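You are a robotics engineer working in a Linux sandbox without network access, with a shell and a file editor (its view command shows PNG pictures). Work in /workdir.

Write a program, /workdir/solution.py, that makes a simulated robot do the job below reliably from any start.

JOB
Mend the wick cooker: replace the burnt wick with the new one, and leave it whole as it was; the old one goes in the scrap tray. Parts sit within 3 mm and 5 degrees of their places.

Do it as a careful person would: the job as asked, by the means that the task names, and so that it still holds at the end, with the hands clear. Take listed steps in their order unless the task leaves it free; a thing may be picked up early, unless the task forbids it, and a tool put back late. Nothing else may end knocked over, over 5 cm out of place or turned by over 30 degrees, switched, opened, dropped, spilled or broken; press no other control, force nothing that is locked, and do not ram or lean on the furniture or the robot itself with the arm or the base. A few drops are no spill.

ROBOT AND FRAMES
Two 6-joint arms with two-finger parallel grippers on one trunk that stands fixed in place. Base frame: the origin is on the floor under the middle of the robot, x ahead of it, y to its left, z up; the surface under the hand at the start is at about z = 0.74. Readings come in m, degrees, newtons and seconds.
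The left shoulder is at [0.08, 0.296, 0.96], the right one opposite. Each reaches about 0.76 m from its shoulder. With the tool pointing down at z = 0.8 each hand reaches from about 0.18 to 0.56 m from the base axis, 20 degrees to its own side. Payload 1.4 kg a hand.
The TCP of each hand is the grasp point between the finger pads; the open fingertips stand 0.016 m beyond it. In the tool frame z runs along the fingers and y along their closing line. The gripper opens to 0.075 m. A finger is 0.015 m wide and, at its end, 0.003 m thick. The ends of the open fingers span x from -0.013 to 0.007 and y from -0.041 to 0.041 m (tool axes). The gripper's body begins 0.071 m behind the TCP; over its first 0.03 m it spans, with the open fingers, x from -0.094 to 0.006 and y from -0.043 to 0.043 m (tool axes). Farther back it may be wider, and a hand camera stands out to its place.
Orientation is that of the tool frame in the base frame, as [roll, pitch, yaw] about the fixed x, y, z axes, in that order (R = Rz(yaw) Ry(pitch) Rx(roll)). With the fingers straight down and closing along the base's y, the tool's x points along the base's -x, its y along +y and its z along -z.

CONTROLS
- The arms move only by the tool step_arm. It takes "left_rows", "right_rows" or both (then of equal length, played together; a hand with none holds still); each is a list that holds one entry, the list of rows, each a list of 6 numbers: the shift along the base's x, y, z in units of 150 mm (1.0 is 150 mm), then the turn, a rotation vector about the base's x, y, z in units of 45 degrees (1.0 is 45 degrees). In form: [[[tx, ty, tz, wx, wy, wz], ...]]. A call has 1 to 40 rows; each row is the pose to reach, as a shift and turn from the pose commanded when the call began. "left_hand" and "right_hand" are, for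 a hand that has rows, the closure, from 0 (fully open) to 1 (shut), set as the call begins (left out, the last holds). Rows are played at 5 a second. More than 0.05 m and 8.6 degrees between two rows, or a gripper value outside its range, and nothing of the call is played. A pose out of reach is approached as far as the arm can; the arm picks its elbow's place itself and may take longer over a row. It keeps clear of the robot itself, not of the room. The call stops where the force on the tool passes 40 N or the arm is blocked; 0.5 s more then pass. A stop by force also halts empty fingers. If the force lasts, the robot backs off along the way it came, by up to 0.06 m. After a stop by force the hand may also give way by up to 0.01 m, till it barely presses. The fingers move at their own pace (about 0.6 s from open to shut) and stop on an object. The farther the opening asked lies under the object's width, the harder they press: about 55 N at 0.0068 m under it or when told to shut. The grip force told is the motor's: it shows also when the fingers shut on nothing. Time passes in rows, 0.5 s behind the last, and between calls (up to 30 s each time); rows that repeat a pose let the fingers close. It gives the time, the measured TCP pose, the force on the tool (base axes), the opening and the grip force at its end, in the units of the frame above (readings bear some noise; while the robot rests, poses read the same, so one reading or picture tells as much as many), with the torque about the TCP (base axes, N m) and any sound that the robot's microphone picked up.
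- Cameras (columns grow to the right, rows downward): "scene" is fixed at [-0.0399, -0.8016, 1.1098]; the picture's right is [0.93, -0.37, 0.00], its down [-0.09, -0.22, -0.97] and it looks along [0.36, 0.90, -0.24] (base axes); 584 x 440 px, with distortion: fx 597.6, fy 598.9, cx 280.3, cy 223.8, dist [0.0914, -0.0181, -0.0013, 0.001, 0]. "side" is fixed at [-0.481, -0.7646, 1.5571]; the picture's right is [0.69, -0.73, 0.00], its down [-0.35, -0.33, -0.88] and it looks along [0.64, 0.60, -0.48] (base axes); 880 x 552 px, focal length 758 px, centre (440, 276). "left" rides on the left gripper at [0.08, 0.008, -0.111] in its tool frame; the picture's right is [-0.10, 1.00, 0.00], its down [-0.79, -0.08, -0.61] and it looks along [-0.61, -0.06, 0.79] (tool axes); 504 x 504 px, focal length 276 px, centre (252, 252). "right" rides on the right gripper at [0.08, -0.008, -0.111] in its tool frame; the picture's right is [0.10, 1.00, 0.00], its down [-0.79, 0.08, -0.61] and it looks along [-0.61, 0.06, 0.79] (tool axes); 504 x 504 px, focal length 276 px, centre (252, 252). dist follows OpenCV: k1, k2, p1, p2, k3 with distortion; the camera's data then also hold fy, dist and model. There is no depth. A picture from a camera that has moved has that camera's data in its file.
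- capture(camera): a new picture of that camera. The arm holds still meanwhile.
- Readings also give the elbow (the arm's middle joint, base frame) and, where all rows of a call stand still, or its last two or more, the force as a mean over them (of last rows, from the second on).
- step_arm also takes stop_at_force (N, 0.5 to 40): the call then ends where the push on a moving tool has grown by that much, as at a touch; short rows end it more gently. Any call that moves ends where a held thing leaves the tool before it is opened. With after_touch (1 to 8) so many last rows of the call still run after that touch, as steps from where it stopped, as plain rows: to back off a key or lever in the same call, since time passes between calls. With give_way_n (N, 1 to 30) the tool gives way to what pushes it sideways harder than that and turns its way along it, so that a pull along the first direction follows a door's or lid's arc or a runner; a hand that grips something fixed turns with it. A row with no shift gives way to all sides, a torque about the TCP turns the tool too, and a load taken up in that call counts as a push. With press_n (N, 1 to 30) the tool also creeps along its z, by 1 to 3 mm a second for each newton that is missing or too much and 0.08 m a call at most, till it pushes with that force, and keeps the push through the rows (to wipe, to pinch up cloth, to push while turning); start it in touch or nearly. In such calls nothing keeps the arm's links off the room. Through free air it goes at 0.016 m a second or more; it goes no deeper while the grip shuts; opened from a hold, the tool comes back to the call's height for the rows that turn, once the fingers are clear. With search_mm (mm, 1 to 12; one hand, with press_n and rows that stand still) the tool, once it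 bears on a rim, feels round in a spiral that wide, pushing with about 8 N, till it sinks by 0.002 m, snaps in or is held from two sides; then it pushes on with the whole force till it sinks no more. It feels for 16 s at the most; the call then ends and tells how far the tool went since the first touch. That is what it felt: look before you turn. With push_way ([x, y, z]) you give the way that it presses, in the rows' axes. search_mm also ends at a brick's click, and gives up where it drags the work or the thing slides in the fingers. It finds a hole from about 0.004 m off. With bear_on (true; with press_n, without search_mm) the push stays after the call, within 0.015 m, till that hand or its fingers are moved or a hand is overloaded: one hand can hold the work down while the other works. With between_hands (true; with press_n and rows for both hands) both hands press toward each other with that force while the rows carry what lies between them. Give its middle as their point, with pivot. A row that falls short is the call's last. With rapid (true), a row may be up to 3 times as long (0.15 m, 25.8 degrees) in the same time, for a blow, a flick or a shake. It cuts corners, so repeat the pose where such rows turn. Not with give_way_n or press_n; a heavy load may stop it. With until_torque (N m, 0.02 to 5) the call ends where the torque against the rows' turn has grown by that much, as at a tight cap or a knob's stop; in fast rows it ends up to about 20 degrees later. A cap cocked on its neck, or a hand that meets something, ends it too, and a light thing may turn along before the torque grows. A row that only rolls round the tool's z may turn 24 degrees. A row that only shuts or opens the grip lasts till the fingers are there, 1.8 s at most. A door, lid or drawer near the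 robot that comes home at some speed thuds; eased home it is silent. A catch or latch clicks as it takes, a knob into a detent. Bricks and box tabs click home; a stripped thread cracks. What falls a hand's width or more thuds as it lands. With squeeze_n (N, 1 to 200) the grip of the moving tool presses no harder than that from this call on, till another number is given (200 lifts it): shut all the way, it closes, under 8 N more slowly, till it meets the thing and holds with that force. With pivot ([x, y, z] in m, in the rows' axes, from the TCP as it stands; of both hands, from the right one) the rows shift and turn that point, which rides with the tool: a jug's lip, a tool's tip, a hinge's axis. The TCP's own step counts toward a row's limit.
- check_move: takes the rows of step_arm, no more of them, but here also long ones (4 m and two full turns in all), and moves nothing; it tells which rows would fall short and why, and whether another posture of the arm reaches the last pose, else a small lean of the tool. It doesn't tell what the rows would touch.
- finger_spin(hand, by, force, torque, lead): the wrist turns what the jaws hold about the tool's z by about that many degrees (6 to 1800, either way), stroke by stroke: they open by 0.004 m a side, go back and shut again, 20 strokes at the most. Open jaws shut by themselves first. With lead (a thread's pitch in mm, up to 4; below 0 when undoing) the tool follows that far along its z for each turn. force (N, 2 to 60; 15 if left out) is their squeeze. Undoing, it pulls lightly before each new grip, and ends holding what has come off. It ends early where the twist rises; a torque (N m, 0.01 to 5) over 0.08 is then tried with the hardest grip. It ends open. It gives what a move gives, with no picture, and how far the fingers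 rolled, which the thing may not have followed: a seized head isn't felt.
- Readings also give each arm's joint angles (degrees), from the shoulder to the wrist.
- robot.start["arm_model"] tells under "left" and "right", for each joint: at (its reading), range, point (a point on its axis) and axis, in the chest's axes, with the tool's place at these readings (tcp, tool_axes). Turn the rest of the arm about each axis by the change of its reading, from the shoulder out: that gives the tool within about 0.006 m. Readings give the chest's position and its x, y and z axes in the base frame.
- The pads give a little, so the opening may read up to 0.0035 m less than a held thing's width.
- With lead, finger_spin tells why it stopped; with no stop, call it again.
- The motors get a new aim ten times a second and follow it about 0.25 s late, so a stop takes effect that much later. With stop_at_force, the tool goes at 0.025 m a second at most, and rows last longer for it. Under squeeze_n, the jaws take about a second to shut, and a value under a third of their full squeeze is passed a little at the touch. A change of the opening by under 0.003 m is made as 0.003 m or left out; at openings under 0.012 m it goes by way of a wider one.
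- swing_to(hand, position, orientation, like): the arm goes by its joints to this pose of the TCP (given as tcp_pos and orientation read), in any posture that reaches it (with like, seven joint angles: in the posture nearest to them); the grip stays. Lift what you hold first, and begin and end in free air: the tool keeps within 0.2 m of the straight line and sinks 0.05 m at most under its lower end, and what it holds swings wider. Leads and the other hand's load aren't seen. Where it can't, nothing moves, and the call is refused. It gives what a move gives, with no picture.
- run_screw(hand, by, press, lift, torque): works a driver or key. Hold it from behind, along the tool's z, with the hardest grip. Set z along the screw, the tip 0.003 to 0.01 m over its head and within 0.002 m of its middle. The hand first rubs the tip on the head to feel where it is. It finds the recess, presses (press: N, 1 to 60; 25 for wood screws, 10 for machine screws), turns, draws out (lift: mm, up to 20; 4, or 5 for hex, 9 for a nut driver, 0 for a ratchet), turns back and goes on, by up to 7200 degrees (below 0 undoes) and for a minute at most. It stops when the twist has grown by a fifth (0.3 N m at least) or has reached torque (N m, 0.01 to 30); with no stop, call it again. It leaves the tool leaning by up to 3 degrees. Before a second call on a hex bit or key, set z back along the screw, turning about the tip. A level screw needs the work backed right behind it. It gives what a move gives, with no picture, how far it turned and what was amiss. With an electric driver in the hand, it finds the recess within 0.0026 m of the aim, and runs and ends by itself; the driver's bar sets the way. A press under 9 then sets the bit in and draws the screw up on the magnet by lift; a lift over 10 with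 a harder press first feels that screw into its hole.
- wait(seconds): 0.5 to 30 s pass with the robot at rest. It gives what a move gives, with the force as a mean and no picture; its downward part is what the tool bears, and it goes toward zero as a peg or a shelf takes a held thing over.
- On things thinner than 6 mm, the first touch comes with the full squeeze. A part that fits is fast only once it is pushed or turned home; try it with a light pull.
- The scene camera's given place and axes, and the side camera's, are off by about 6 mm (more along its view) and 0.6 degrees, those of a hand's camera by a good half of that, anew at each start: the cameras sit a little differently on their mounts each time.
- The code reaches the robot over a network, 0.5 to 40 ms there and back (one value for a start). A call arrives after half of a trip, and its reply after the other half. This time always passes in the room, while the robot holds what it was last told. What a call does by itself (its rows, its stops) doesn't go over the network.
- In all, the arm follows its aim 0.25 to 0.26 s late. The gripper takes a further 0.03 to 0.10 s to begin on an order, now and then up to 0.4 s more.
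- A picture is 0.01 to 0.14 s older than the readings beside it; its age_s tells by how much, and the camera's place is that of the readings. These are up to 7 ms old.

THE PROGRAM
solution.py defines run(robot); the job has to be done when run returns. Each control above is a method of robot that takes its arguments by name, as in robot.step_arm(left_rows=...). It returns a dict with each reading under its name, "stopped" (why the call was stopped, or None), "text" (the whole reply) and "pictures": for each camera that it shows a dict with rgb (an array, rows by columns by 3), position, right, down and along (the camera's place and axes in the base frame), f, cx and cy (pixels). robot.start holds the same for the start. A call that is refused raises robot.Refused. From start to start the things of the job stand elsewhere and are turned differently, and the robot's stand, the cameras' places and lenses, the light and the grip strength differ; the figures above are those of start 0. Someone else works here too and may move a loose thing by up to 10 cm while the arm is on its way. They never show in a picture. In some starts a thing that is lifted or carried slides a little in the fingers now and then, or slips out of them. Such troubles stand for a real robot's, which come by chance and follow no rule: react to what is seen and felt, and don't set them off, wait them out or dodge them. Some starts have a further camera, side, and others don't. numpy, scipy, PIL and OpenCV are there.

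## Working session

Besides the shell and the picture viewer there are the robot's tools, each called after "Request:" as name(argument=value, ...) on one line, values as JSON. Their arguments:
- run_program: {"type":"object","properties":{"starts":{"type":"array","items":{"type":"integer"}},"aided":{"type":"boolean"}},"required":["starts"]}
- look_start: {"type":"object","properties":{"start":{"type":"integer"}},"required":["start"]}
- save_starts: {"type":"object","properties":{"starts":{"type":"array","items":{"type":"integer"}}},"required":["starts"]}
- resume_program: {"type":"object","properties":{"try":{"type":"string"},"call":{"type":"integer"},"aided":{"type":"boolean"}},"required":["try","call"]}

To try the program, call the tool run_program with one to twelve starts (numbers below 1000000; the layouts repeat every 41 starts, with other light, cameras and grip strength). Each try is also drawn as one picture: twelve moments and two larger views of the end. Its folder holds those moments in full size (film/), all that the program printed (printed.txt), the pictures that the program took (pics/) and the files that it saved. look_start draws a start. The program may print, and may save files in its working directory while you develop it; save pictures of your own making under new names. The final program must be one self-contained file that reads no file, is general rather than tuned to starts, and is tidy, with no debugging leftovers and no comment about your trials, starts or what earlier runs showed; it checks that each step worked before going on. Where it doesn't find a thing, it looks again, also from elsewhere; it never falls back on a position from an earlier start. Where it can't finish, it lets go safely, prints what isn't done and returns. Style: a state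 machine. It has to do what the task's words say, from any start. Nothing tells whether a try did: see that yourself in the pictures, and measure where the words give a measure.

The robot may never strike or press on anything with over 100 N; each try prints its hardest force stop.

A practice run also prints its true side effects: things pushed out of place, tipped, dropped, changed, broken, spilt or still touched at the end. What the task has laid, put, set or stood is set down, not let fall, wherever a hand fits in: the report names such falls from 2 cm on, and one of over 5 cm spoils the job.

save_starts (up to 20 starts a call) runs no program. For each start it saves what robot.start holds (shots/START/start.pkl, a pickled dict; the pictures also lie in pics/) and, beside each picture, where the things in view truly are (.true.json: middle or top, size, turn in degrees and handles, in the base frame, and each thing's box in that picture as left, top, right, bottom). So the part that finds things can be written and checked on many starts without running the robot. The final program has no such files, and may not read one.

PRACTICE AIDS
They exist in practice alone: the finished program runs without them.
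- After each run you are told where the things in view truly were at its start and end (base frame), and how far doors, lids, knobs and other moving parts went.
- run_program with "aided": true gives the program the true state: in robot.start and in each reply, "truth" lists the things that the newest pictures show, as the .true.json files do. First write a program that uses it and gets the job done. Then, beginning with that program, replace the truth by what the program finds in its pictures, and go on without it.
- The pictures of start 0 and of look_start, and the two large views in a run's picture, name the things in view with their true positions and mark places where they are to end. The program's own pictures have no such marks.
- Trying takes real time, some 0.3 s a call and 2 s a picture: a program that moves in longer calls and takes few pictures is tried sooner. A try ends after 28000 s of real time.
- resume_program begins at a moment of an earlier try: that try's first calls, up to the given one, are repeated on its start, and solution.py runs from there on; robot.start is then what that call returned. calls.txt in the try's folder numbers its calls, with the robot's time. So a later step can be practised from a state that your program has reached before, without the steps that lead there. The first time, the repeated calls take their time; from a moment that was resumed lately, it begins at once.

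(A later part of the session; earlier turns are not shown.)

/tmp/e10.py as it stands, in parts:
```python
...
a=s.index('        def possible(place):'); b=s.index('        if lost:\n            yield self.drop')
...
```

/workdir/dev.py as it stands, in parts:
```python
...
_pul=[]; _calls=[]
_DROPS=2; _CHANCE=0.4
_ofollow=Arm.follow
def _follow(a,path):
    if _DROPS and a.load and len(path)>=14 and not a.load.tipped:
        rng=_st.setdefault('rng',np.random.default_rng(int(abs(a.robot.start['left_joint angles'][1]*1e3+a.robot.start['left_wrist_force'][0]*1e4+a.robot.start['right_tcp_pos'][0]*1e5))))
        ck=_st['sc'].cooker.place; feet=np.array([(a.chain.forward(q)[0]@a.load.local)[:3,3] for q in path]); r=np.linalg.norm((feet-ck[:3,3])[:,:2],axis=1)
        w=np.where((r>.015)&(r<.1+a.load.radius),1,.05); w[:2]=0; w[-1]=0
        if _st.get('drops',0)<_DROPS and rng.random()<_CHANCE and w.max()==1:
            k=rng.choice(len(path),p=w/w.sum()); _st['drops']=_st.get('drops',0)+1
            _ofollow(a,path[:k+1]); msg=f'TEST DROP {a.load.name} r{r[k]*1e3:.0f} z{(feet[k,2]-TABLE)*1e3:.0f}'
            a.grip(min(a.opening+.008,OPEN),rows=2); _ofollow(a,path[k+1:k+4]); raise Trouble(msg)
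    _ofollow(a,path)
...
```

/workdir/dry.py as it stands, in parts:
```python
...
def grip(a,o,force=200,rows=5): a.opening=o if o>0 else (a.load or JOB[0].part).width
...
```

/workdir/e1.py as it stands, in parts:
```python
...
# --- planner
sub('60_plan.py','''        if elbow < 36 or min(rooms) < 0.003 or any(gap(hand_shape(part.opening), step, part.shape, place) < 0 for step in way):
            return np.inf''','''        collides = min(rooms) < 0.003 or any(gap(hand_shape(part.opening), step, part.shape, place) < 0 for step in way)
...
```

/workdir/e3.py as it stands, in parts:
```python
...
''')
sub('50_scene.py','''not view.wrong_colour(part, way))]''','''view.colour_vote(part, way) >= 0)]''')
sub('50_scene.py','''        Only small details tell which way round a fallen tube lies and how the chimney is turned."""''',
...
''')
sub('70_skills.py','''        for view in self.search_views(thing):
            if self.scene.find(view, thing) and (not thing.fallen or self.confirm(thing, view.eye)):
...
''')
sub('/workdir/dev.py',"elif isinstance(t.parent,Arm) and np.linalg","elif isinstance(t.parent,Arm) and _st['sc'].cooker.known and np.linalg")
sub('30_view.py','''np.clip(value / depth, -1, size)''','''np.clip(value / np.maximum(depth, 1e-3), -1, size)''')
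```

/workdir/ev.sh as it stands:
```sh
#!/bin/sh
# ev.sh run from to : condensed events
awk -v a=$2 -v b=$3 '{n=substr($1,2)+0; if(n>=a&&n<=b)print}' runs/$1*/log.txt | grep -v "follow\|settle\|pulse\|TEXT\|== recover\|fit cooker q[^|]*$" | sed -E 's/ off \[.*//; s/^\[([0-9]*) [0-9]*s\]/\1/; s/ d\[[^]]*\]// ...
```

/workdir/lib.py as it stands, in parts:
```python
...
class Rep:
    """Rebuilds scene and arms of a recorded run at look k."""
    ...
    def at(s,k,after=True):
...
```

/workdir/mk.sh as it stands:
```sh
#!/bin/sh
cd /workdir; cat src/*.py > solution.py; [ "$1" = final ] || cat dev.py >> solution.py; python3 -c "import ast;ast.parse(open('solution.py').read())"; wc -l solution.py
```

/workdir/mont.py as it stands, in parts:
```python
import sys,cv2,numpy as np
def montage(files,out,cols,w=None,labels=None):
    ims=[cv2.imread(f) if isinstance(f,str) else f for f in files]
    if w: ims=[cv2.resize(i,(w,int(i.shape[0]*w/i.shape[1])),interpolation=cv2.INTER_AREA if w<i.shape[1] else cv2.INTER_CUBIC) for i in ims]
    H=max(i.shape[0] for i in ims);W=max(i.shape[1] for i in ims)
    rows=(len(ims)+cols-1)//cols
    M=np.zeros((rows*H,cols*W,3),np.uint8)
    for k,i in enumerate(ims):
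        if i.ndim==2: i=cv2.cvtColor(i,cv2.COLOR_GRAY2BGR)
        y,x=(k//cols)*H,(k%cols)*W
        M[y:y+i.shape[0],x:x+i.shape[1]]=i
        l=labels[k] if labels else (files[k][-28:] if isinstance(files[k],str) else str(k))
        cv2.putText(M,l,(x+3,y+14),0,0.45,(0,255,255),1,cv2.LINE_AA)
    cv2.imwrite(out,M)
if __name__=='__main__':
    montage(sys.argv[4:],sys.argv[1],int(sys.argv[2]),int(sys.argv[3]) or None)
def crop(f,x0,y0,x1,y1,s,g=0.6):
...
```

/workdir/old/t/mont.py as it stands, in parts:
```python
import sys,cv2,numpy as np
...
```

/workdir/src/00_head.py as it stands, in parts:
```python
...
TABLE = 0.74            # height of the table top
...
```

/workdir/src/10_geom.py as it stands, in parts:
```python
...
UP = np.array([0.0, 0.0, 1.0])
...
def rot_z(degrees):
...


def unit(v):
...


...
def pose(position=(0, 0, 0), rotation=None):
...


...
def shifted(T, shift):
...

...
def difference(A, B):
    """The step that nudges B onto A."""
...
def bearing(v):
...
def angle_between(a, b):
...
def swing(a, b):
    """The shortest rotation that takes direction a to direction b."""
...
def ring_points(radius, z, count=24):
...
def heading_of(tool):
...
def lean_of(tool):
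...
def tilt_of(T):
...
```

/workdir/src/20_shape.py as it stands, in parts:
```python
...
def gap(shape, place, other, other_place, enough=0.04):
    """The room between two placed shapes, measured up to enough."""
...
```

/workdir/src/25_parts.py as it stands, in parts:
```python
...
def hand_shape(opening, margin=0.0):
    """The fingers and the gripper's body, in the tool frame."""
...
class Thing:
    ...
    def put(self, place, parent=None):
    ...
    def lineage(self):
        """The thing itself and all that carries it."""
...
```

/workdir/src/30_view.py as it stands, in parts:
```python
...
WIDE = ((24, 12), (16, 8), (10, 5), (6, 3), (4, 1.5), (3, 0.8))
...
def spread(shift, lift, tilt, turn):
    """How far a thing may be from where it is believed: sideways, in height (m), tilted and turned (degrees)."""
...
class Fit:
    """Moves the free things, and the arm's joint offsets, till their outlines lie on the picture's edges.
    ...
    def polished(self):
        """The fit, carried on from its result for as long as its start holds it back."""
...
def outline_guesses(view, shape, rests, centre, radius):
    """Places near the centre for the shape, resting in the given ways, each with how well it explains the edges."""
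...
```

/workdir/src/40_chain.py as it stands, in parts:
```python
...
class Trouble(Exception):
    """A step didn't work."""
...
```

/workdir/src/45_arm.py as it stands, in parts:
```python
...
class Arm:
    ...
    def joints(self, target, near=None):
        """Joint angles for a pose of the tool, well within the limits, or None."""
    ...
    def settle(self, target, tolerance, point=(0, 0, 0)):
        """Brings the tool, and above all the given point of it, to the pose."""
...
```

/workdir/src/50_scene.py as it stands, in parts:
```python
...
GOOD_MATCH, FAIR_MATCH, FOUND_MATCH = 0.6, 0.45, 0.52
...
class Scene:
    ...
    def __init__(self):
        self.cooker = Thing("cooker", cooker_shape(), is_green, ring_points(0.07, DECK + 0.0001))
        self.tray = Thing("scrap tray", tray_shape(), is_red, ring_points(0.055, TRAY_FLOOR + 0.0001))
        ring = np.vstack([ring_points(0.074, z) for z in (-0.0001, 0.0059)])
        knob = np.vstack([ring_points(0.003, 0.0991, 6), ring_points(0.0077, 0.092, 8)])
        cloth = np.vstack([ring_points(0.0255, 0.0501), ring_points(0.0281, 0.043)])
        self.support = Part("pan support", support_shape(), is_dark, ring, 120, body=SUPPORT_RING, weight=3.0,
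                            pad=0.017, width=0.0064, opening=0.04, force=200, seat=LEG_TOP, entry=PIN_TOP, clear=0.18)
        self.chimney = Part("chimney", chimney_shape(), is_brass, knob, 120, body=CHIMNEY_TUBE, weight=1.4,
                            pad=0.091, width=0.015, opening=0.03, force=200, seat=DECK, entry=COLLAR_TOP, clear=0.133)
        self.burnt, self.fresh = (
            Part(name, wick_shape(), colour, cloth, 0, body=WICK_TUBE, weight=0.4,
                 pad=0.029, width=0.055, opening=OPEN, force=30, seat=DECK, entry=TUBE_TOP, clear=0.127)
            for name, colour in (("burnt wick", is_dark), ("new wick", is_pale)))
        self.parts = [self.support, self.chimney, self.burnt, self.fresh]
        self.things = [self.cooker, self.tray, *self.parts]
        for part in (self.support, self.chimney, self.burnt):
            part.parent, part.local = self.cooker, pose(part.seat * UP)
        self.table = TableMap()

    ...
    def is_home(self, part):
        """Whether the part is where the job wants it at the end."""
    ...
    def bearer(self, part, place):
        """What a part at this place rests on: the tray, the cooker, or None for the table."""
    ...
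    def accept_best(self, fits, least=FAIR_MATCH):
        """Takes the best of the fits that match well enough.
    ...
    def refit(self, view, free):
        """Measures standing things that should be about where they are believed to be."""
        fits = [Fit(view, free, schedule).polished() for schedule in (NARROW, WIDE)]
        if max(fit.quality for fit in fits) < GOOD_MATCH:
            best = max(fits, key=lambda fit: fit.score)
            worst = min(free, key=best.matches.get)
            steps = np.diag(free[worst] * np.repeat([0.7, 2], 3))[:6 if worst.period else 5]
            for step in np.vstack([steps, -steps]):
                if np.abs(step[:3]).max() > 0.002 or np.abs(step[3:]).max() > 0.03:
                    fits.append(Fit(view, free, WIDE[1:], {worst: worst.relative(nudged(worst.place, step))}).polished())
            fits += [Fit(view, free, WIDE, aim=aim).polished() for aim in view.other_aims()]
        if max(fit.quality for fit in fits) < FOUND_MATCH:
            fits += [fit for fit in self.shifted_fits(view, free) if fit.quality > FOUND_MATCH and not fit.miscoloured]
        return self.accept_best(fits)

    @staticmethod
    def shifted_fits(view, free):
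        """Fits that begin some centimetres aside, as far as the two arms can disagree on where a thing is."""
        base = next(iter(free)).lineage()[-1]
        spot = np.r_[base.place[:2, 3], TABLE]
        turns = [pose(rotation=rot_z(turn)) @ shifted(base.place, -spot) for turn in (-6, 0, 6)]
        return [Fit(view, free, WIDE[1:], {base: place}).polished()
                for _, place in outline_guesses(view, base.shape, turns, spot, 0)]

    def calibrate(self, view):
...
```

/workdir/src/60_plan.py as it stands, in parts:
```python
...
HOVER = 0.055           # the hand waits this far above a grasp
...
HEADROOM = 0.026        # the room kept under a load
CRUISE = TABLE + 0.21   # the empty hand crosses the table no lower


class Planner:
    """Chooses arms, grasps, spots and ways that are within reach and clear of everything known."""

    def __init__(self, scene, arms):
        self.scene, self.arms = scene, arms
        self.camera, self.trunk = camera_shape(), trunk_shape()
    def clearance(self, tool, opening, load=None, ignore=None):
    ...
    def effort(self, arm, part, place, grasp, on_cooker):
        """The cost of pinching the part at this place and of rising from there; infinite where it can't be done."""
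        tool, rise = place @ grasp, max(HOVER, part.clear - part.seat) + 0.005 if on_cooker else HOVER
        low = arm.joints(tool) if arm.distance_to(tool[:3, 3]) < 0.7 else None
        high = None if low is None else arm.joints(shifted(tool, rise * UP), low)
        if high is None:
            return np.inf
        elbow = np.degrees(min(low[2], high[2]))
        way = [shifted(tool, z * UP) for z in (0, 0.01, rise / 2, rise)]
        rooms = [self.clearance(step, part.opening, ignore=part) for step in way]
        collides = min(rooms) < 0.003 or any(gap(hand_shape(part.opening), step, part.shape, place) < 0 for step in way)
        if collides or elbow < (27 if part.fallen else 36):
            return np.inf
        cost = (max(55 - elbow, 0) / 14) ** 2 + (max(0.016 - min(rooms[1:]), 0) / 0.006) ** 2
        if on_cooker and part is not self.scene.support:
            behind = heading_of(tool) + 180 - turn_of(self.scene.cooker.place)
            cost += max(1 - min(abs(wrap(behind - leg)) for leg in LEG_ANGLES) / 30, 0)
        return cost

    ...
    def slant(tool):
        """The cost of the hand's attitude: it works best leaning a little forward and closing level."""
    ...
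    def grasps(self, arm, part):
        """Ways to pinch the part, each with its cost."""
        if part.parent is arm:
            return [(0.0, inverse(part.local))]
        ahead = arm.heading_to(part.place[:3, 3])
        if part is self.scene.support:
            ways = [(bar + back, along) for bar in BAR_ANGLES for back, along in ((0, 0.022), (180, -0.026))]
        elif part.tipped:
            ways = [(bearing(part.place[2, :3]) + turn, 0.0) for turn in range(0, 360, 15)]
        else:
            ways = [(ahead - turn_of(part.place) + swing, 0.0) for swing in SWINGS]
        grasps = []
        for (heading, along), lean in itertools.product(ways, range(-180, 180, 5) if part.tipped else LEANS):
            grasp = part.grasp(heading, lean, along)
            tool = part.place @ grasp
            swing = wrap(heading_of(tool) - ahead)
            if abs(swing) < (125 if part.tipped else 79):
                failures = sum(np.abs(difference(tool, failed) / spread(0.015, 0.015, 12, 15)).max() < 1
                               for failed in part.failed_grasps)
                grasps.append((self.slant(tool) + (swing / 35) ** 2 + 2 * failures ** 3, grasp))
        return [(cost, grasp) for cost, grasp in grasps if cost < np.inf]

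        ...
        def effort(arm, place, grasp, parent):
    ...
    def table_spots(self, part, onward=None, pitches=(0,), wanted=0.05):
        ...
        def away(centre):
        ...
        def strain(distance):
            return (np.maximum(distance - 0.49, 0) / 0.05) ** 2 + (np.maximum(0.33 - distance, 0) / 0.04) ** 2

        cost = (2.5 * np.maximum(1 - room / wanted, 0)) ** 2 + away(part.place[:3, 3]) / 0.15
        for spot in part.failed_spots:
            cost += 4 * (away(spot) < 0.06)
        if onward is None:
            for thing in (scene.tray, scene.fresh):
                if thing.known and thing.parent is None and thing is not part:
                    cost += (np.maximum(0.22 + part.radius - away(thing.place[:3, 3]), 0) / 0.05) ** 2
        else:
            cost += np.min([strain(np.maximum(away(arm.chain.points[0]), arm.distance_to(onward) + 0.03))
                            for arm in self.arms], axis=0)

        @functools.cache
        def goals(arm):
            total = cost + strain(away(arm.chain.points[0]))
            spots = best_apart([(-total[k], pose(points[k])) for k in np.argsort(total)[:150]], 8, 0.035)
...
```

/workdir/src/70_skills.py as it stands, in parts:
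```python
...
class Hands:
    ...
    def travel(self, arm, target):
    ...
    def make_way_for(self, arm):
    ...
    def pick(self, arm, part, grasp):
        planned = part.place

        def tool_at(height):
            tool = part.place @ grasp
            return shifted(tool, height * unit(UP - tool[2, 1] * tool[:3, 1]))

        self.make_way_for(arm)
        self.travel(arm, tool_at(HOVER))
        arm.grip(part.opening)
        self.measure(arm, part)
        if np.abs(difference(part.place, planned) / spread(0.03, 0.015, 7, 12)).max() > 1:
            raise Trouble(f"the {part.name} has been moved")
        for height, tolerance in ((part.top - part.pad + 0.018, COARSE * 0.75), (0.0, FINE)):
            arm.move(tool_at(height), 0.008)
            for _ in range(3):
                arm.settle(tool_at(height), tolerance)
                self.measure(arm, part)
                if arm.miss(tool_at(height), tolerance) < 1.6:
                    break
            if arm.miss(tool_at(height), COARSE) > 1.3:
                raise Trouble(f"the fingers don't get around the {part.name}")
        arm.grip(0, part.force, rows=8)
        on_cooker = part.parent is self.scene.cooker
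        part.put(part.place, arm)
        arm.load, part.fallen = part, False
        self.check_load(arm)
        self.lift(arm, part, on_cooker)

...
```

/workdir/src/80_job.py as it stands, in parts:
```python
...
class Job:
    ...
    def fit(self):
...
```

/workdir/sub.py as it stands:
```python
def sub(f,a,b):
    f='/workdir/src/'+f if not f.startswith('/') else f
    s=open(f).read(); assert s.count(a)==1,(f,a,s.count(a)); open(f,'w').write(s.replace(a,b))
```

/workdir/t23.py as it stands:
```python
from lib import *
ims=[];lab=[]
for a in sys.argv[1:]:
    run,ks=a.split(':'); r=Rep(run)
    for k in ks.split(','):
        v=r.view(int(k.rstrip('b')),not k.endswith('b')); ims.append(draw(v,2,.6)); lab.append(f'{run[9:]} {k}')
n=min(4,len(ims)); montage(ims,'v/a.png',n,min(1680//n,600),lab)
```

```bash
cd /workdir && cat > e4.py <<'EOF'
from sub import sub
sub('50_scene.py','''        if max(fit.quality for fit in fits) < FOUND_MATCH:
            fits += [fit for fit in self.shifted_fits(view, free) if fit.quality > FOUND_MATCH and not fit.miscoloured]
        return self.accept_best(fits)

    @staticmethod
    def shifted_fits(view, free):
        """Fits that begin some centimetres aside, as far as the two arms can disagree on where a thing is."""
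        base = next(iter(free)).lineage()[-1]
        spot = np.r_[base.place[:2, 3], TABLE]
        turns = [pose(rotation=rot_z(turn)) @ shifted(base.place, -spot) for turn in (-6, 0, 6)]
        return [Fit(view, free, WIDE[1:], {base: place}).polished()
                for _, place in outline_guesses(view, base.shape, turns, spot, 0)]
''','''        if max(fit.quality for fit in fits) < FOUND_MATCH:
            fits += [fit for fit in self.shifted_fits(view, free) if fit.quality > FOUND_MATCH and not fit.miscoloured]
        return self.accept_best(fits)

    @staticmethod
    def shifted_fits(view, free):
        """Fits that begin some centimetres aside, as far as the two arms can disagree on where a thing is."""
        base = next(iter(free))
        return [Fit(view, free, WIDE, {base: shifted(base.local, shift)}).polished()
                for shift in (*ring_points(0.024, 0, 8), *ring_points(0.042, 0, 12))]
''')
EOF
python3 e4.py; python3 t24.py | head -3; echo; ./ev.sh 018_start278 20 60 200 | sed -n '8,20p'; python3 t23.py 018_start278:12,13,14,15 018_start286:27,28,29,30
```

```text
25 True 3.7s [443.35 101.  ] -53.278946436107624 0.7791978716850281
28 True 4.4s [442.95 100.29] -53.656322927350104 0.778754472732544
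80 True 2.9s [417.22 116.75] -54.72257089860429 0.764634370803833

29 grip l 0 -> 0.0067
30 LOOK 12 left [350 161 906] :fit pan support q0.65 REL[-1 -0 139] tilt0 turn-0.1
33 LOOK 13 left [349 159 945] :fit pan support q0.64 REL[0 -0 178] tilt0 turn-0.2
33 plan pan support left cost 1 lean 20 swing -0 to table [380 400 740]
33 == set_down left 
36 grip l 0.014700000000000001 -> 0.0144
37 !!TROUBLE TEST DROP pan support r35 z181
38 grip l 0 -> 0.0
39 grip l 0.04 -> 0.04
39 == search pan support
40 LOOK 14 left [364 223 955] :fit pan support q0.57 at[370 191] -0 z104 tilt48
43 LOOK 15 right [308 126 990] :fit pan support q0.69 at[371 194] -119 z103 tilt48
43 plan pan support NONE
```

View /workdir/v/a.png

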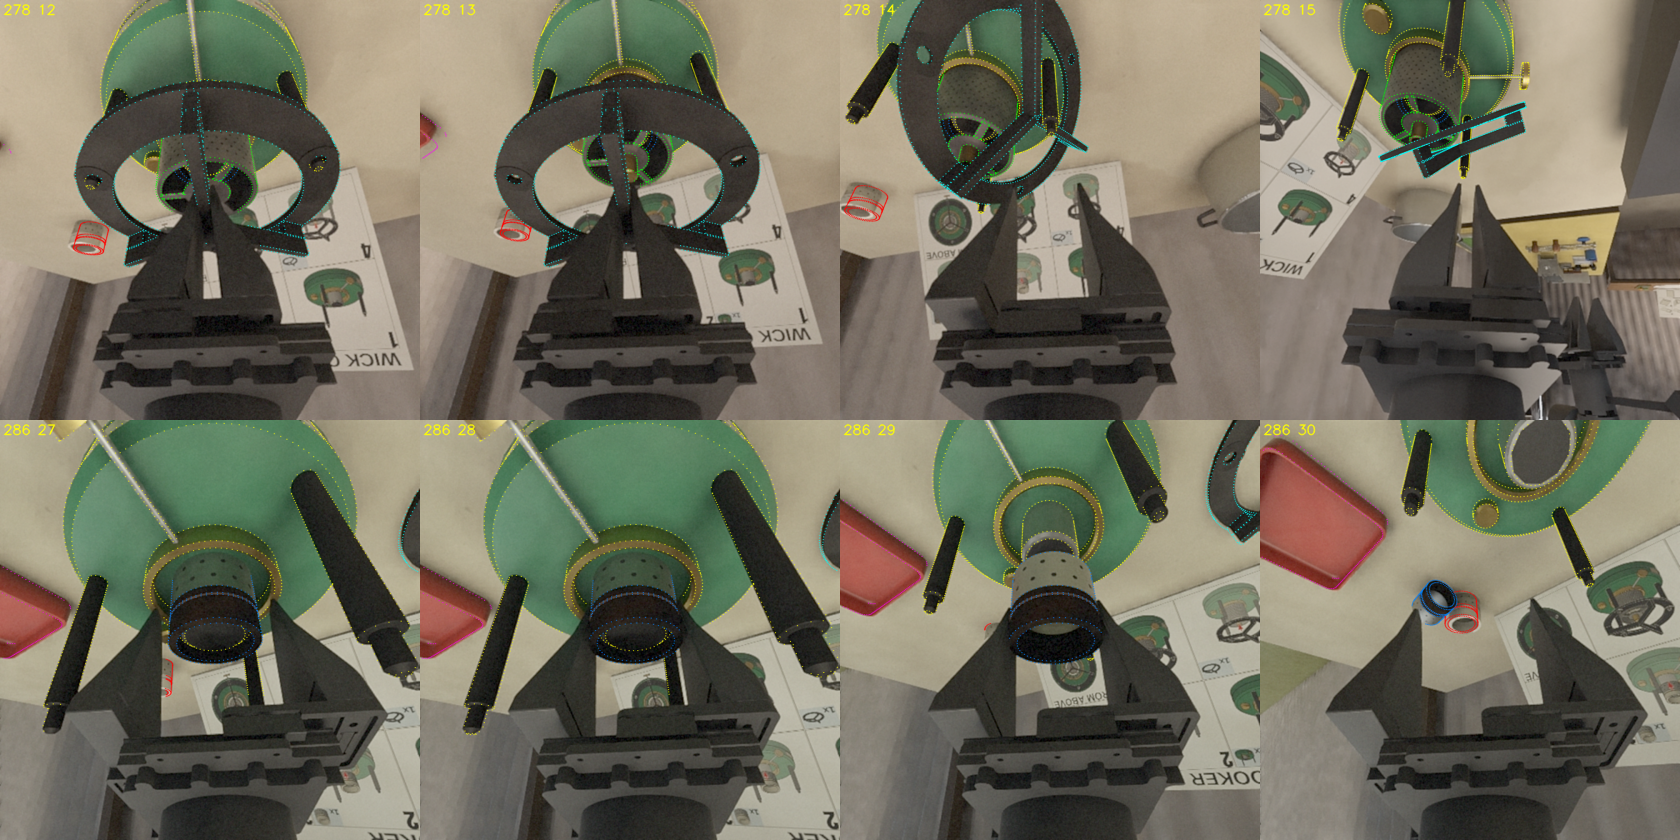

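```bash
cd /workdir && cat > t25.py <<'EOF'
from lib import *
run,k,name=sys.argv[1].split(':')
r=Rep(run); r.at(int(k)); pl=r.planner; sc=r.scene; p=getattr(sc,name); p.fallen=True; p.put(p.place,sc.bearer(p,p.place))
print(p.place[:3,3]*1e3,'axis',bearing(p.place[:3,2]),tilt_of(p.place),p.parent)
for arm in r.hands.arms:
    rows=[]
    for c,g in sorted(pl.grasps(arm,p),key=lambda o:o[0]):
        T=p.place@g; q=arm.joints(T); q2=q is not None and arm.joints(shifted(T,.06*UP),q)
        rooms=[round(pl.clearance(shifted(T,z*UP),p.opening,ignore=p)*1e3) for z in(0,.01,.03,.06)]
        own=[round(gap(hand_shape(p.opening),shifted(T,z*UP),p.shape,p.place)*1e3) for z in(0,.01,.03,.06)]
        rows.append((-min(min(rooms),min(own)+3) if q is not None else 99,f'{arm.side} c{c:.1f} head{heading_of(T):.0f} lean{lean_of(T):.0f} roll{90-angle_between(T[:3,1],UP):.0f} glean{lean_of(g):.0f} elbow{None if q is None else round(np.degrees(q[2]))} {q2 is not None} {rooms} {own} {pl.effort(arm,p,p.place,g,p.parent is sc.cooker):.1f}'))
    print(len(rows),*[s for _,s in sorted(rows,key=lambda r:r[0])[:9]],sep='\n')
EOF
python3 t25.py 018_start278:15:support; python3 t25.py 018_start286:31:burnt
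```

```text
[371.47 194.22 843.23] axis 94.18124617045807 47.54519275010014 <lib.Thing object at 0x7f62c63b63c0>
115
left c4.9 head-88 lean2 roll3 glean-45 elbow108 True [1, 1, 19, 30] [5, 11, 15, 15] inf
left c13.1 head-268 lean-43 roll-3 glean5 elbow123 True [1, 3, 15, 36] [6, 16, 15, 15] inf
left c13.4 head-268 lean-48 roll-3 glean0 elbow122 True [1, 3, 15, 33] [6, 13, 15, 17] inf
left c4.4 head-88 lean12 roll3 glean-35 elbow113 True [0, 2, 18, 34] [11, 16, 15, 15] inf
left c4.6 head-88 lean7 roll3 glean-40 elbow111 True [0, 1, 19, 32] [8, 14, 15, 15] inf
left c5.1 head-88 lean-3 roll3 glean-50 elbow106 True [0, 1, 18, 33] [0, 7, 15, 15] inf
left c12.1 head-268 lean-23 roll-3 glean25 elbow121 True [0, 3, 18, 40] [15, 16, 15, 14] inf
left c12.4 head-268 lean-28 roll-3 glean20 elbow122 True [0, 3, 17, 40] [13, 16, 15, 14] inf
left c12.6 head-268 lean-33 roll-3 glean15 elbow123 True [0, 3, 15, 40] [11, 16, 15, 15] inf
91
right c1.8 head-268 lean33 roll-3 glean80 elbow46 False [2, 2, 15, 36] [6, 15, 15, 16] inf
right c2.5 head-268 lean38 roll-3 glean85 elbow58 True [1, 3, 15, 37] [6, 13, 15, 17] inf
right c3.5 head-268 lean43 roll-3 glean90 elbow68 True [0, 3, 16, 36] [3, 9, 15, 16] inf
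right c4.8 head-268 lean48 roll-3 glean95 elbow76 True [0, 3, 17, 39] [-3, 5, 15, 14] inf
right c17.4 head40 lean52 roll-41 glean70 elbow30 False [-3, -4, -3, 0] [-7, -4, -3, 16] inf
right c19.1 head40 lean57 roll-41 glean75 elbow52 True [-3, -4, -3, -1] [-7, -6, -3, 16] inf
right c22.7 head40 lean66 roll-41 glean85 elbow74 True [-4, -4, -3, -1] [-7, -7, -3, 17] inf
right c6.3 head-268 lean53 roll-3 glean100 elbow82 True [-1, 3, 18, 40] [-8, 0, 15, 14] inf
right c20.8 head40 lean62 roll-41 glean80 elbow65 True [-3, -4, -3, -1] [-7, -8, -3, 17] inf
[ 519.53 -143.21  765.21] axis 99.9668943982001 88.46906147396179 None
163
left c2.7 head-80 lean24 roll15 glean-65 elbow29 False [-2, -1, 7, 28] [10, 7, 7, 19] inf
left c2.8 head-80 lean38 roll0 glean-50 elbow41 True [-2, -2, 1, 21] [10, 10, 11, 25] inf
left c3.1 head-80 lean29 roll15 glean-60 elbow47 True [-2, -2, 7, 26] [10, 7, 7, 19] inf
left c3.7 head-80 lean34 roll15 glean-55 elbow57 True [-2, -2, 7, 28] [10, 7, 7, 19] inf
left c4.5 head-80 lean39 roll15 glean-50 elbow65 True [-2, -1, 7, 27] [10, 7, 7, 19] inf
left c7.6 head-81 lean15 roll30 glean-75 elbow29 False [-4, 0, 12, 37] [10, 5, 1, 15] inf
left c3.8 head-80 lean43 roll0 glean-45 elbow53 True [-5, -2, 1, 19] [10, 10, 11, 25] inf
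left c7.4 head-81 lean21 roll30 glean-70 elbow48 True [-5, 1, 12, 35] [10, 5, 0, 13] inf
left c7.6 head-81 lean26 roll30 glean-65 elbow59 True [-5, 1, 13, 32] [10, 5, 0, 12] inf
324
right c5.4 head-260 lean22 roll-0 glean110 elbow65 True [-2, -1, 1, 22] [10, 10, 11, 25] inf
right c5.5 head-260 lean17 roll-0 glean105 elbow63 True [-2, -2, 1, 24] [10, 10, 11, 25] inf
right c5.6 head-260 lean27 roll-0 glean115 elbow67 True [-2, -1, 1, 21] [10, 10, 11, 25] inf
right c5.8 head-260 lean12 roll-0 glean100 elbow61 True [-2, -2, 1, 24] [10, 10, 12, 25] inf
right c6.0 head-260 lean7 roll-0 glean95 elbow58 True [-2, -2, 0, 27] [10, 10, 13, 26] inf
right c6.3 head-260 lean2 roll-0 glean90 elbow55 True [-2, -2, 0, 28] [10, 10, 13, 27] inf
right c6.5 head-260 lean-3 roll-0 glean85 elbow51 True [-2, -2, 0, 28] [10, 10, 12, 27] inf
right c6.8 head-260 lean-8 roll-0 glean80 elbow46 True [-2, -2, 0, 27] [10, 10, 12, 26] inf
right c6.9 head-260 lean22 roll-15 glean110 elbow92 True [-2, -1, 7, 30] [10, 7, 7, 19] inf
```

```bash
cd /workdir && ./ev.sh 018_start284 52 135 150 | grep -v "grip\|== " | head -48
```

```text
52 LOOK 18 left [313 190 918] :fit chimney q0.81 loc[0 -0 55] tilt0 turn-0.0
54 LOOK 19 left [315 189 894] :fit chimney q0.79 loc[0 0 55] tilt0 turn-0.0
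56 LOOK 20 left [315 189 894] :fit chimney q0.82 REL[0 -0 55] tilt0 turn-0.0
59 LOOK 21 left [315 189 972] :fit chimney q0.81 REL[-0 0 133] tilt0 turn-0.0
59 plan chimney left cost 2 lean 20 swing 0 to table [470 295 740]
63 !!TROUBLE TEST DROP chimney r94 z131
67 LOOK 22 left [412 234 976] :fit chimney q0.68 at[803 -416] -4 z46 tilt90
70 LOOK 23 right [610 -410 961] :nofit []
73 LOOK 24 left [331 244 997] :fit chimney q0.76 at[436 327] 13 z39 tilt90
76 LOOK 25 right [356 143 952] :fit chimney q0.83 at[437 329] -111 z35 tilt91
76 plan chimney left cost 10 lean 5 swing 75 to table [422 584 779]
82 LOOK 26 left [525 323 834] :fit chimney q0.64 at[437 330] -116 z38 tilt90
85 LOOK 27 left [526 326 813] :fit chimney q0.50 at[437 330] -123 z39 tilt90
87 LOOK 28 left [530 333 815] :fit chimney q0.76 at[438 330] -123 z36 tilt90
89 LOOK 29 left [528 327 787] :fit chimney q0.79 at[516 324] -53 z38 tilt91
89 !!TROUBLE the left arm can't reach far enough
90 plan chimney left cost 12 lean 40 swing 86 to table [546 419 779]
95 LOOK 30 left [414 328 834] :fit chimney q0.83 at[438 329] -161 z40 tilt90
95 !!TROUBLE the chimney has been moved
96 plan chimney left cost 11 lean 5 swing 75 to table [422 584 779]
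101 LOOK 31 left [526 309 840] :fit chimney q0.59 at[439 330] -164 z39 tilt90
103 LOOK 32 left [526 317 815] :fit chimney q0.61 at[424 331] -173 z38 tilt89
105 LOOK 33 left [513 324 811] :fit chimney q0.74 at[427 332] -176 z40 tilt89
108 LOOK 34 left [517 325 816] :fit chimney q0.76 at[427 331] -177 z40 tilt89
111 LOOK 35 left [517 326 789] :fit chimney q0.70 at[416 331] -177 z38 tilt89
114 LOOK 36 left [507 326 787] :fit chimney q0.84 at[417 326] -176 z39 tilt89
118 LOOK 37 left [508 321 790] :fit chimney q0.86 at[416 324] 175 z39 tilt89
118 !!TROUBLE the fingers don't get around the chimney
119 plan chimney left cost 9 lean 5 swing 75 to table [422 584 779]
122 LOOK 38 left [508 320 841] :fit chimney q0.88 at[416 324] 175 z39 tilt90
124 LOOK 39 left [505 319 817] :fit chimney q0.63 at[416 324] 179 z41 tilt89
126 LOOK 40 left [503 316 813] :fit chimney q0.70 at[496 319] 8 z41 tilt91
126 !!TROUBLE the left arm can't reach far enough
127 plan chimney left cost 17 lean 35 swing 79 to table [320 595 740]
132 LOOK 41 left [394 323 836] :fit chimney q0.77 at[418 323] -160 z45 tilt89
132 !!TROUBLE the chimney has been moved
133 plan chimney left cost 11 lean 5 swing 75 to table [422 584 779]
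```

```bash
cd /workdir && python3 t23.py 018_start284:24,26,27,28,29b,29,36,37
```

```text
(no output)
```

View /workdir/v/a.png

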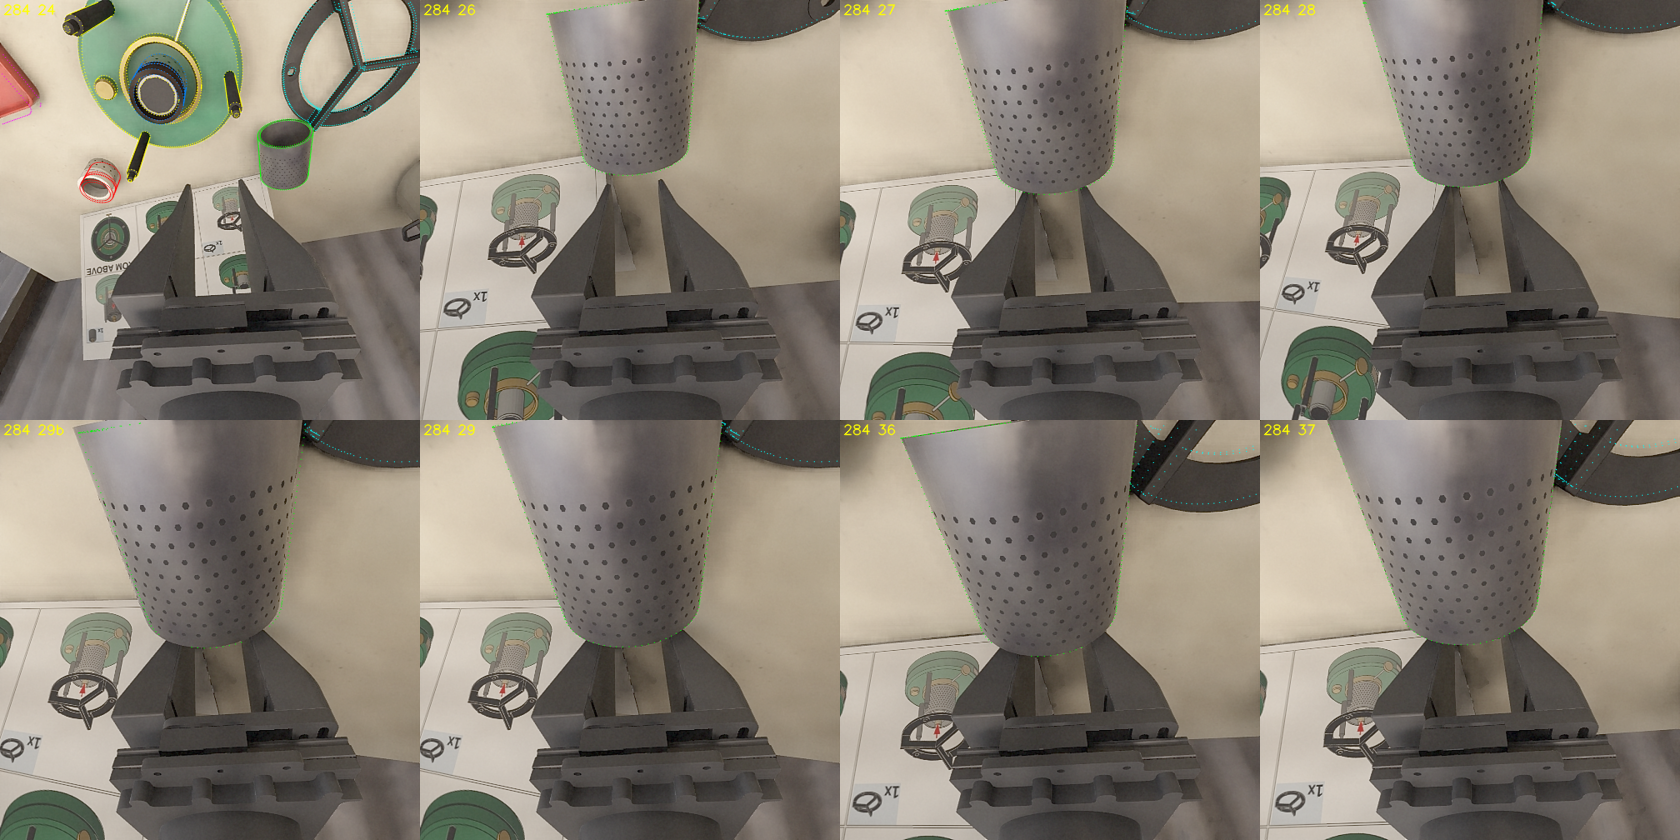

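```bash
cd /workdir && cat > e5.py <<'EOF'
from sub import sub
sub('70_skills.py','''        planned = part.place

        def tool_at(height):
            tool = part.place @ grasp
            return shifted(tool, height * unit(UP - tool[2, 1] * tool[:3, 1]))

        self.make_way_for(arm)
        self.travel(arm, tool_at(HOVER))
        arm.grip(part.opening)
        self.measure(arm, part)
        if np.abs(difference(part.place, planned) / spread(0.03, 0.015, 7, 12)).max() > 1:
            raise Trouble(f"the {part.name} has been moved")
''','''        """Brings the fingers around the part in stages, each aimed by a picture, and lifts it."""
        planned = part.place

        def place():
            """Where the part is; where the fingers take it by something round, its spin is left out."""
            unspun = pose(part.place[:3, 3], swing(planned[:3, 2], part.place[:3, 2]) @ planned[:3, :3])
            return part.place if part is self.scene.support else unspun

        def tool_at(height):
            tool = place() @ grasp
            return shifted(tool, height * unit(UP - tool[2, 1] * tool[:3, 1]))

        def measure():
            self.measure(arm, part)
            if np.abs(difference(place(), planned) / spread(0.035, 0.015, 8, 12)).max() > 1:
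                raise Trouble(f"the {part.name} has been moved")

        self.make_way_for(arm)
        self.travel(arm, tool_at(HOVER))
        arm.grip(part.opening)
        measure()
''')
sub('70_skills.py','''                arm.settle(tool_at(height), tolerance)
                self.measure(arm, part)
''','''                arm.settle(tool_at(height), tolerance)
                measure()
''')
sub('60_plan.py','''        rooms = [self.clearance(step, part.opening, ignore=part) for step in way]
        collides = min(rooms) < 0.003 or any(gap(hand_shape(part.opening), step, part.shape, place) < 0 for step in way)
        if collides or elbow < (27 if part.fallen else 36):
            return np.inf
        cost = (max(55 - elbow, 0) / 14) ** 2 + (max(0.016 - min(rooms[1:]), 0) / 0.006) ** 2
''','''        rooms = [self.clearance(step, part.opening, ignore=part) for step in way]
        own = min(gap(hand_shape(part.opening), step, part.shape, place) for step in way)
        least_elbow, least_room = (27, -0.003) if part.fallen else (36, 0.003)
        if elbow < least_elbow or min(rooms) < least_room or own < 0:
            return np.inf
        cost = (shortfall(elbow, 55, 14) + shortfall(min(rooms[1:]), 0.016, 0.006)
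                + shortfall(min(rooms), 0.003, 0.001) + shortfall(own, 0.006, 0.002) * part.tipped)
''')
sub('60_plan.py','''CRUISE = TABLE + 0.21   # the empty hand crosses the table no lower

''','''CRUISE = TABLE + 0.21   # the empty hand crosses the table no lower


def shortfall(value, wanted, scale):
    """A cost that grows as the value falls under what is wanted."""
    return (np.maximum(wanted - value, 0) / scale) ** 2

''')
sub('60_plan.py','''            return (np.maximum(distance - 0.49, 0) / 0.05) ** 2 + (np.maximum(0.33 - distance, 0) / 0.04) ** 2

        cost = (2.5 * np.maximum(1 - room / wanted, 0)) ** 2 + away''','''            return shortfall(0.49, distance, 0.05) + shortfall(distance, 0.33, 0.04)

        cost = shortfall(room, wanted, wanted / 2.5) + away''')
sub('60_plan.py','''                    cost += (np.maximum(0.22 + part.radius - away(thing.place[:3, 3]), 0) / 0.05) ** 2''',
'''                    cost += shortfall(away(thing.place[:3, 3]), 0.22 + part.radius, 0.05)''')
sub('60_plan.py','''            ways = [(bar + back, along) for bar in BAR_ANGLES for back, along in ((0, 0.022), (180, -0.026))]
''','''            ways = [(bar + back, sign * (along + further)) for back, sign, along in ((0, 1, 0.022), (180, -1, 0.026))
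                    for bar in BAR_ANGLES for further in ((0, 0.015, 0.03) if part.fallen else (0,))]
''')
sub('60_plan.py','''                grasps.append((self.slant(tool) + (swing / 35) ** 2 + 2 * failures ** 3, grasp))''',
'''                off_middle = shortfall(0.026, abs(along), 0.015)
                grasps.append((self.slant(tool) + (swing / 35) ** 2 + off_middle + 2 * failures ** 3, grasp))''')
sub('50_scene.py','pad=0.017, width=0.0064, opening=0.04,','pad=0.017, width=0.0064, opening=0.026,')
EOF
python3 e5.py; python3 t20.py 018_start278:14:support 018_start286:30:burnt 018_start284:24:chimney 016_start254:16:support 014_start215:14:support 2>&1 | cut -c1-330 & cd /workdir; python3 dry.py "range(0,10)" chimney 90 | cut -c1-250; wait
```

```text
018_start278:14:support True 22s pan<l(l32,t0,c12) (out 6 9 12 15 20 23) pan>ltab(l-15,t0,c3) 13 {}
018_start286:30:burnt True 18s bur<r(l19,t90,c16) (out -2 6 14 22) bur>rtab(l20,t90,c7) bur<r(l-40,t0,c13) bur>rtab(l50,t0,c5) 13 {}
018_start284:24:chimney True 13s chi<l(l0,t90,c14) (out 14 22 26) chi>ltab(l0,t90,c10) chi<l(l-41,t0,c23) chi>ltab(l50,t0,c9) chi<l(l15,t0,c13) chi>lcoo(l15,t0,c10) 13 {}
016_start254:16:support True 25s pan<r(l35,t0,c19) (out 3 6 10 14 21 28) pan>rtab(l-10,t0,c5) (out 14 19 24) 14 {}
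014_start215:14:support True 23s pan<l(l40,t0,c26) (out 4 8 13 21 29) pan>ltab(l-20,t0,c3) 13 {}
0 OK 7s at[210  62] axis-32 gap40 chi<r(l45,t0,c21) chi>rtab(l-45,t0,c14) chi<l(l20,t0,c13) chi>lcoo(l20,t0,c13) 12 
1 FAIL 59s at[611 457] axis61 gap40 chi<l(l6,t90,c39) chi>ltab(l5,t90,c21) chi>ltab(l5,t90,c22) chi<l(l-21,t0,c42) chi<l(l-21,t0,c44) chi<l(l-21,t0,c58) chi<l(l-21,t0,c96) chi<l(l-21,t0,c170) 16 {'set_down: the left hand has no clear way': 2, 'take: 
2 OK 10s at[570 215] axis-145 gap11 chi<l(l45,t0,c22) chi>ltab(l-45,t0,c15) chi<l(l20,t0,c12) chi>lcoo(l20,t0,c12) 10 
3 OK 13s at[454 -47] axis6 gap4 chi<l(l0,t90,c31) chi>ltab(l0,t90,c14) chi<l(l-35,t0,c23) chi>ltab(l55,t0,c10) 12 
4 FAIL 15s at[542 379] axis-9 gap6 chi:NONE 5 {'reconsider: there is no way to move the ch': 4}
5 FAIL 25s at[339 374] axis-53 gap15 chi:NONE 5 {'reconsider: there is no way to move the ch': 4}
6 OK 7s at[345 232] axis78 gap8 chi<l(l-35,t0,c25) chi>ltab(l55,t0,c12) 10 
7 OK 9s at[ 516 -115] axis-138 gap20 chi<r(l51,t0,c25) chi>rtab(l-40,t0,c14) 12 
8 OK 12s at[279 269] axis-69 gap15 chi<l(l0,t90,c32) chi>ltab(l0,t90,c13) chi<l(l-35,t0,c26) chi>ltab(l55,t0,c12) 12 
9 OK 11s at[476 -25] axis-175 gap26 chi<r(l51,t0,c24) chi>rtab(l-40,t0,c14) chi<l(l20,t0,c13) chi>lcoo(l20,t0,c13) 14 
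```

```bash
cd /workdir && python3 - <<'EOF'
from sub import sub
sub('/workdir/dev.py',"        if _st.get('drops',0)<_DROPS and rng.random()<_CHANCE and w.max()==1:\n",
"""        if 'keys' not in _st: _st['keys']=list(rng.choice(_KEYS,_DROPS,replace=False))
        key=a.load.name[:3]+('I' if _st['sc'].is_home(_st['sc'].fresh) else 'O')
        if key in _st['keys'] and w.max()==1:
            _st['keys'].remove(key)
""")
sub('/workdir/dev.py',"_DROPS=2; _CHANCE=0.4","_DROPS=2; _KEYS=['panO','chiO','burO','newO','chiI','panI']")
EOF
python3 dry.py "range(0,41,2)" | grep -v "OK [0-9]*s   1[0-4]" | cut -c1-150 & cd /workdir;  python3 dry.py "range(1,41,2)" | grep -v "OK [0-9]*s   1[0-4]" | cut -c1-150; wait; ./mk.sh
```

```text
2 OK 7s  pan<l(l35,t0,c24) pan>ltab(l35,t0,c21) 12 
11 OK 6s  pan<l(l35,t0,c23) pan>ltab(l35,t0,c20) 12 
2235 solution.py
```

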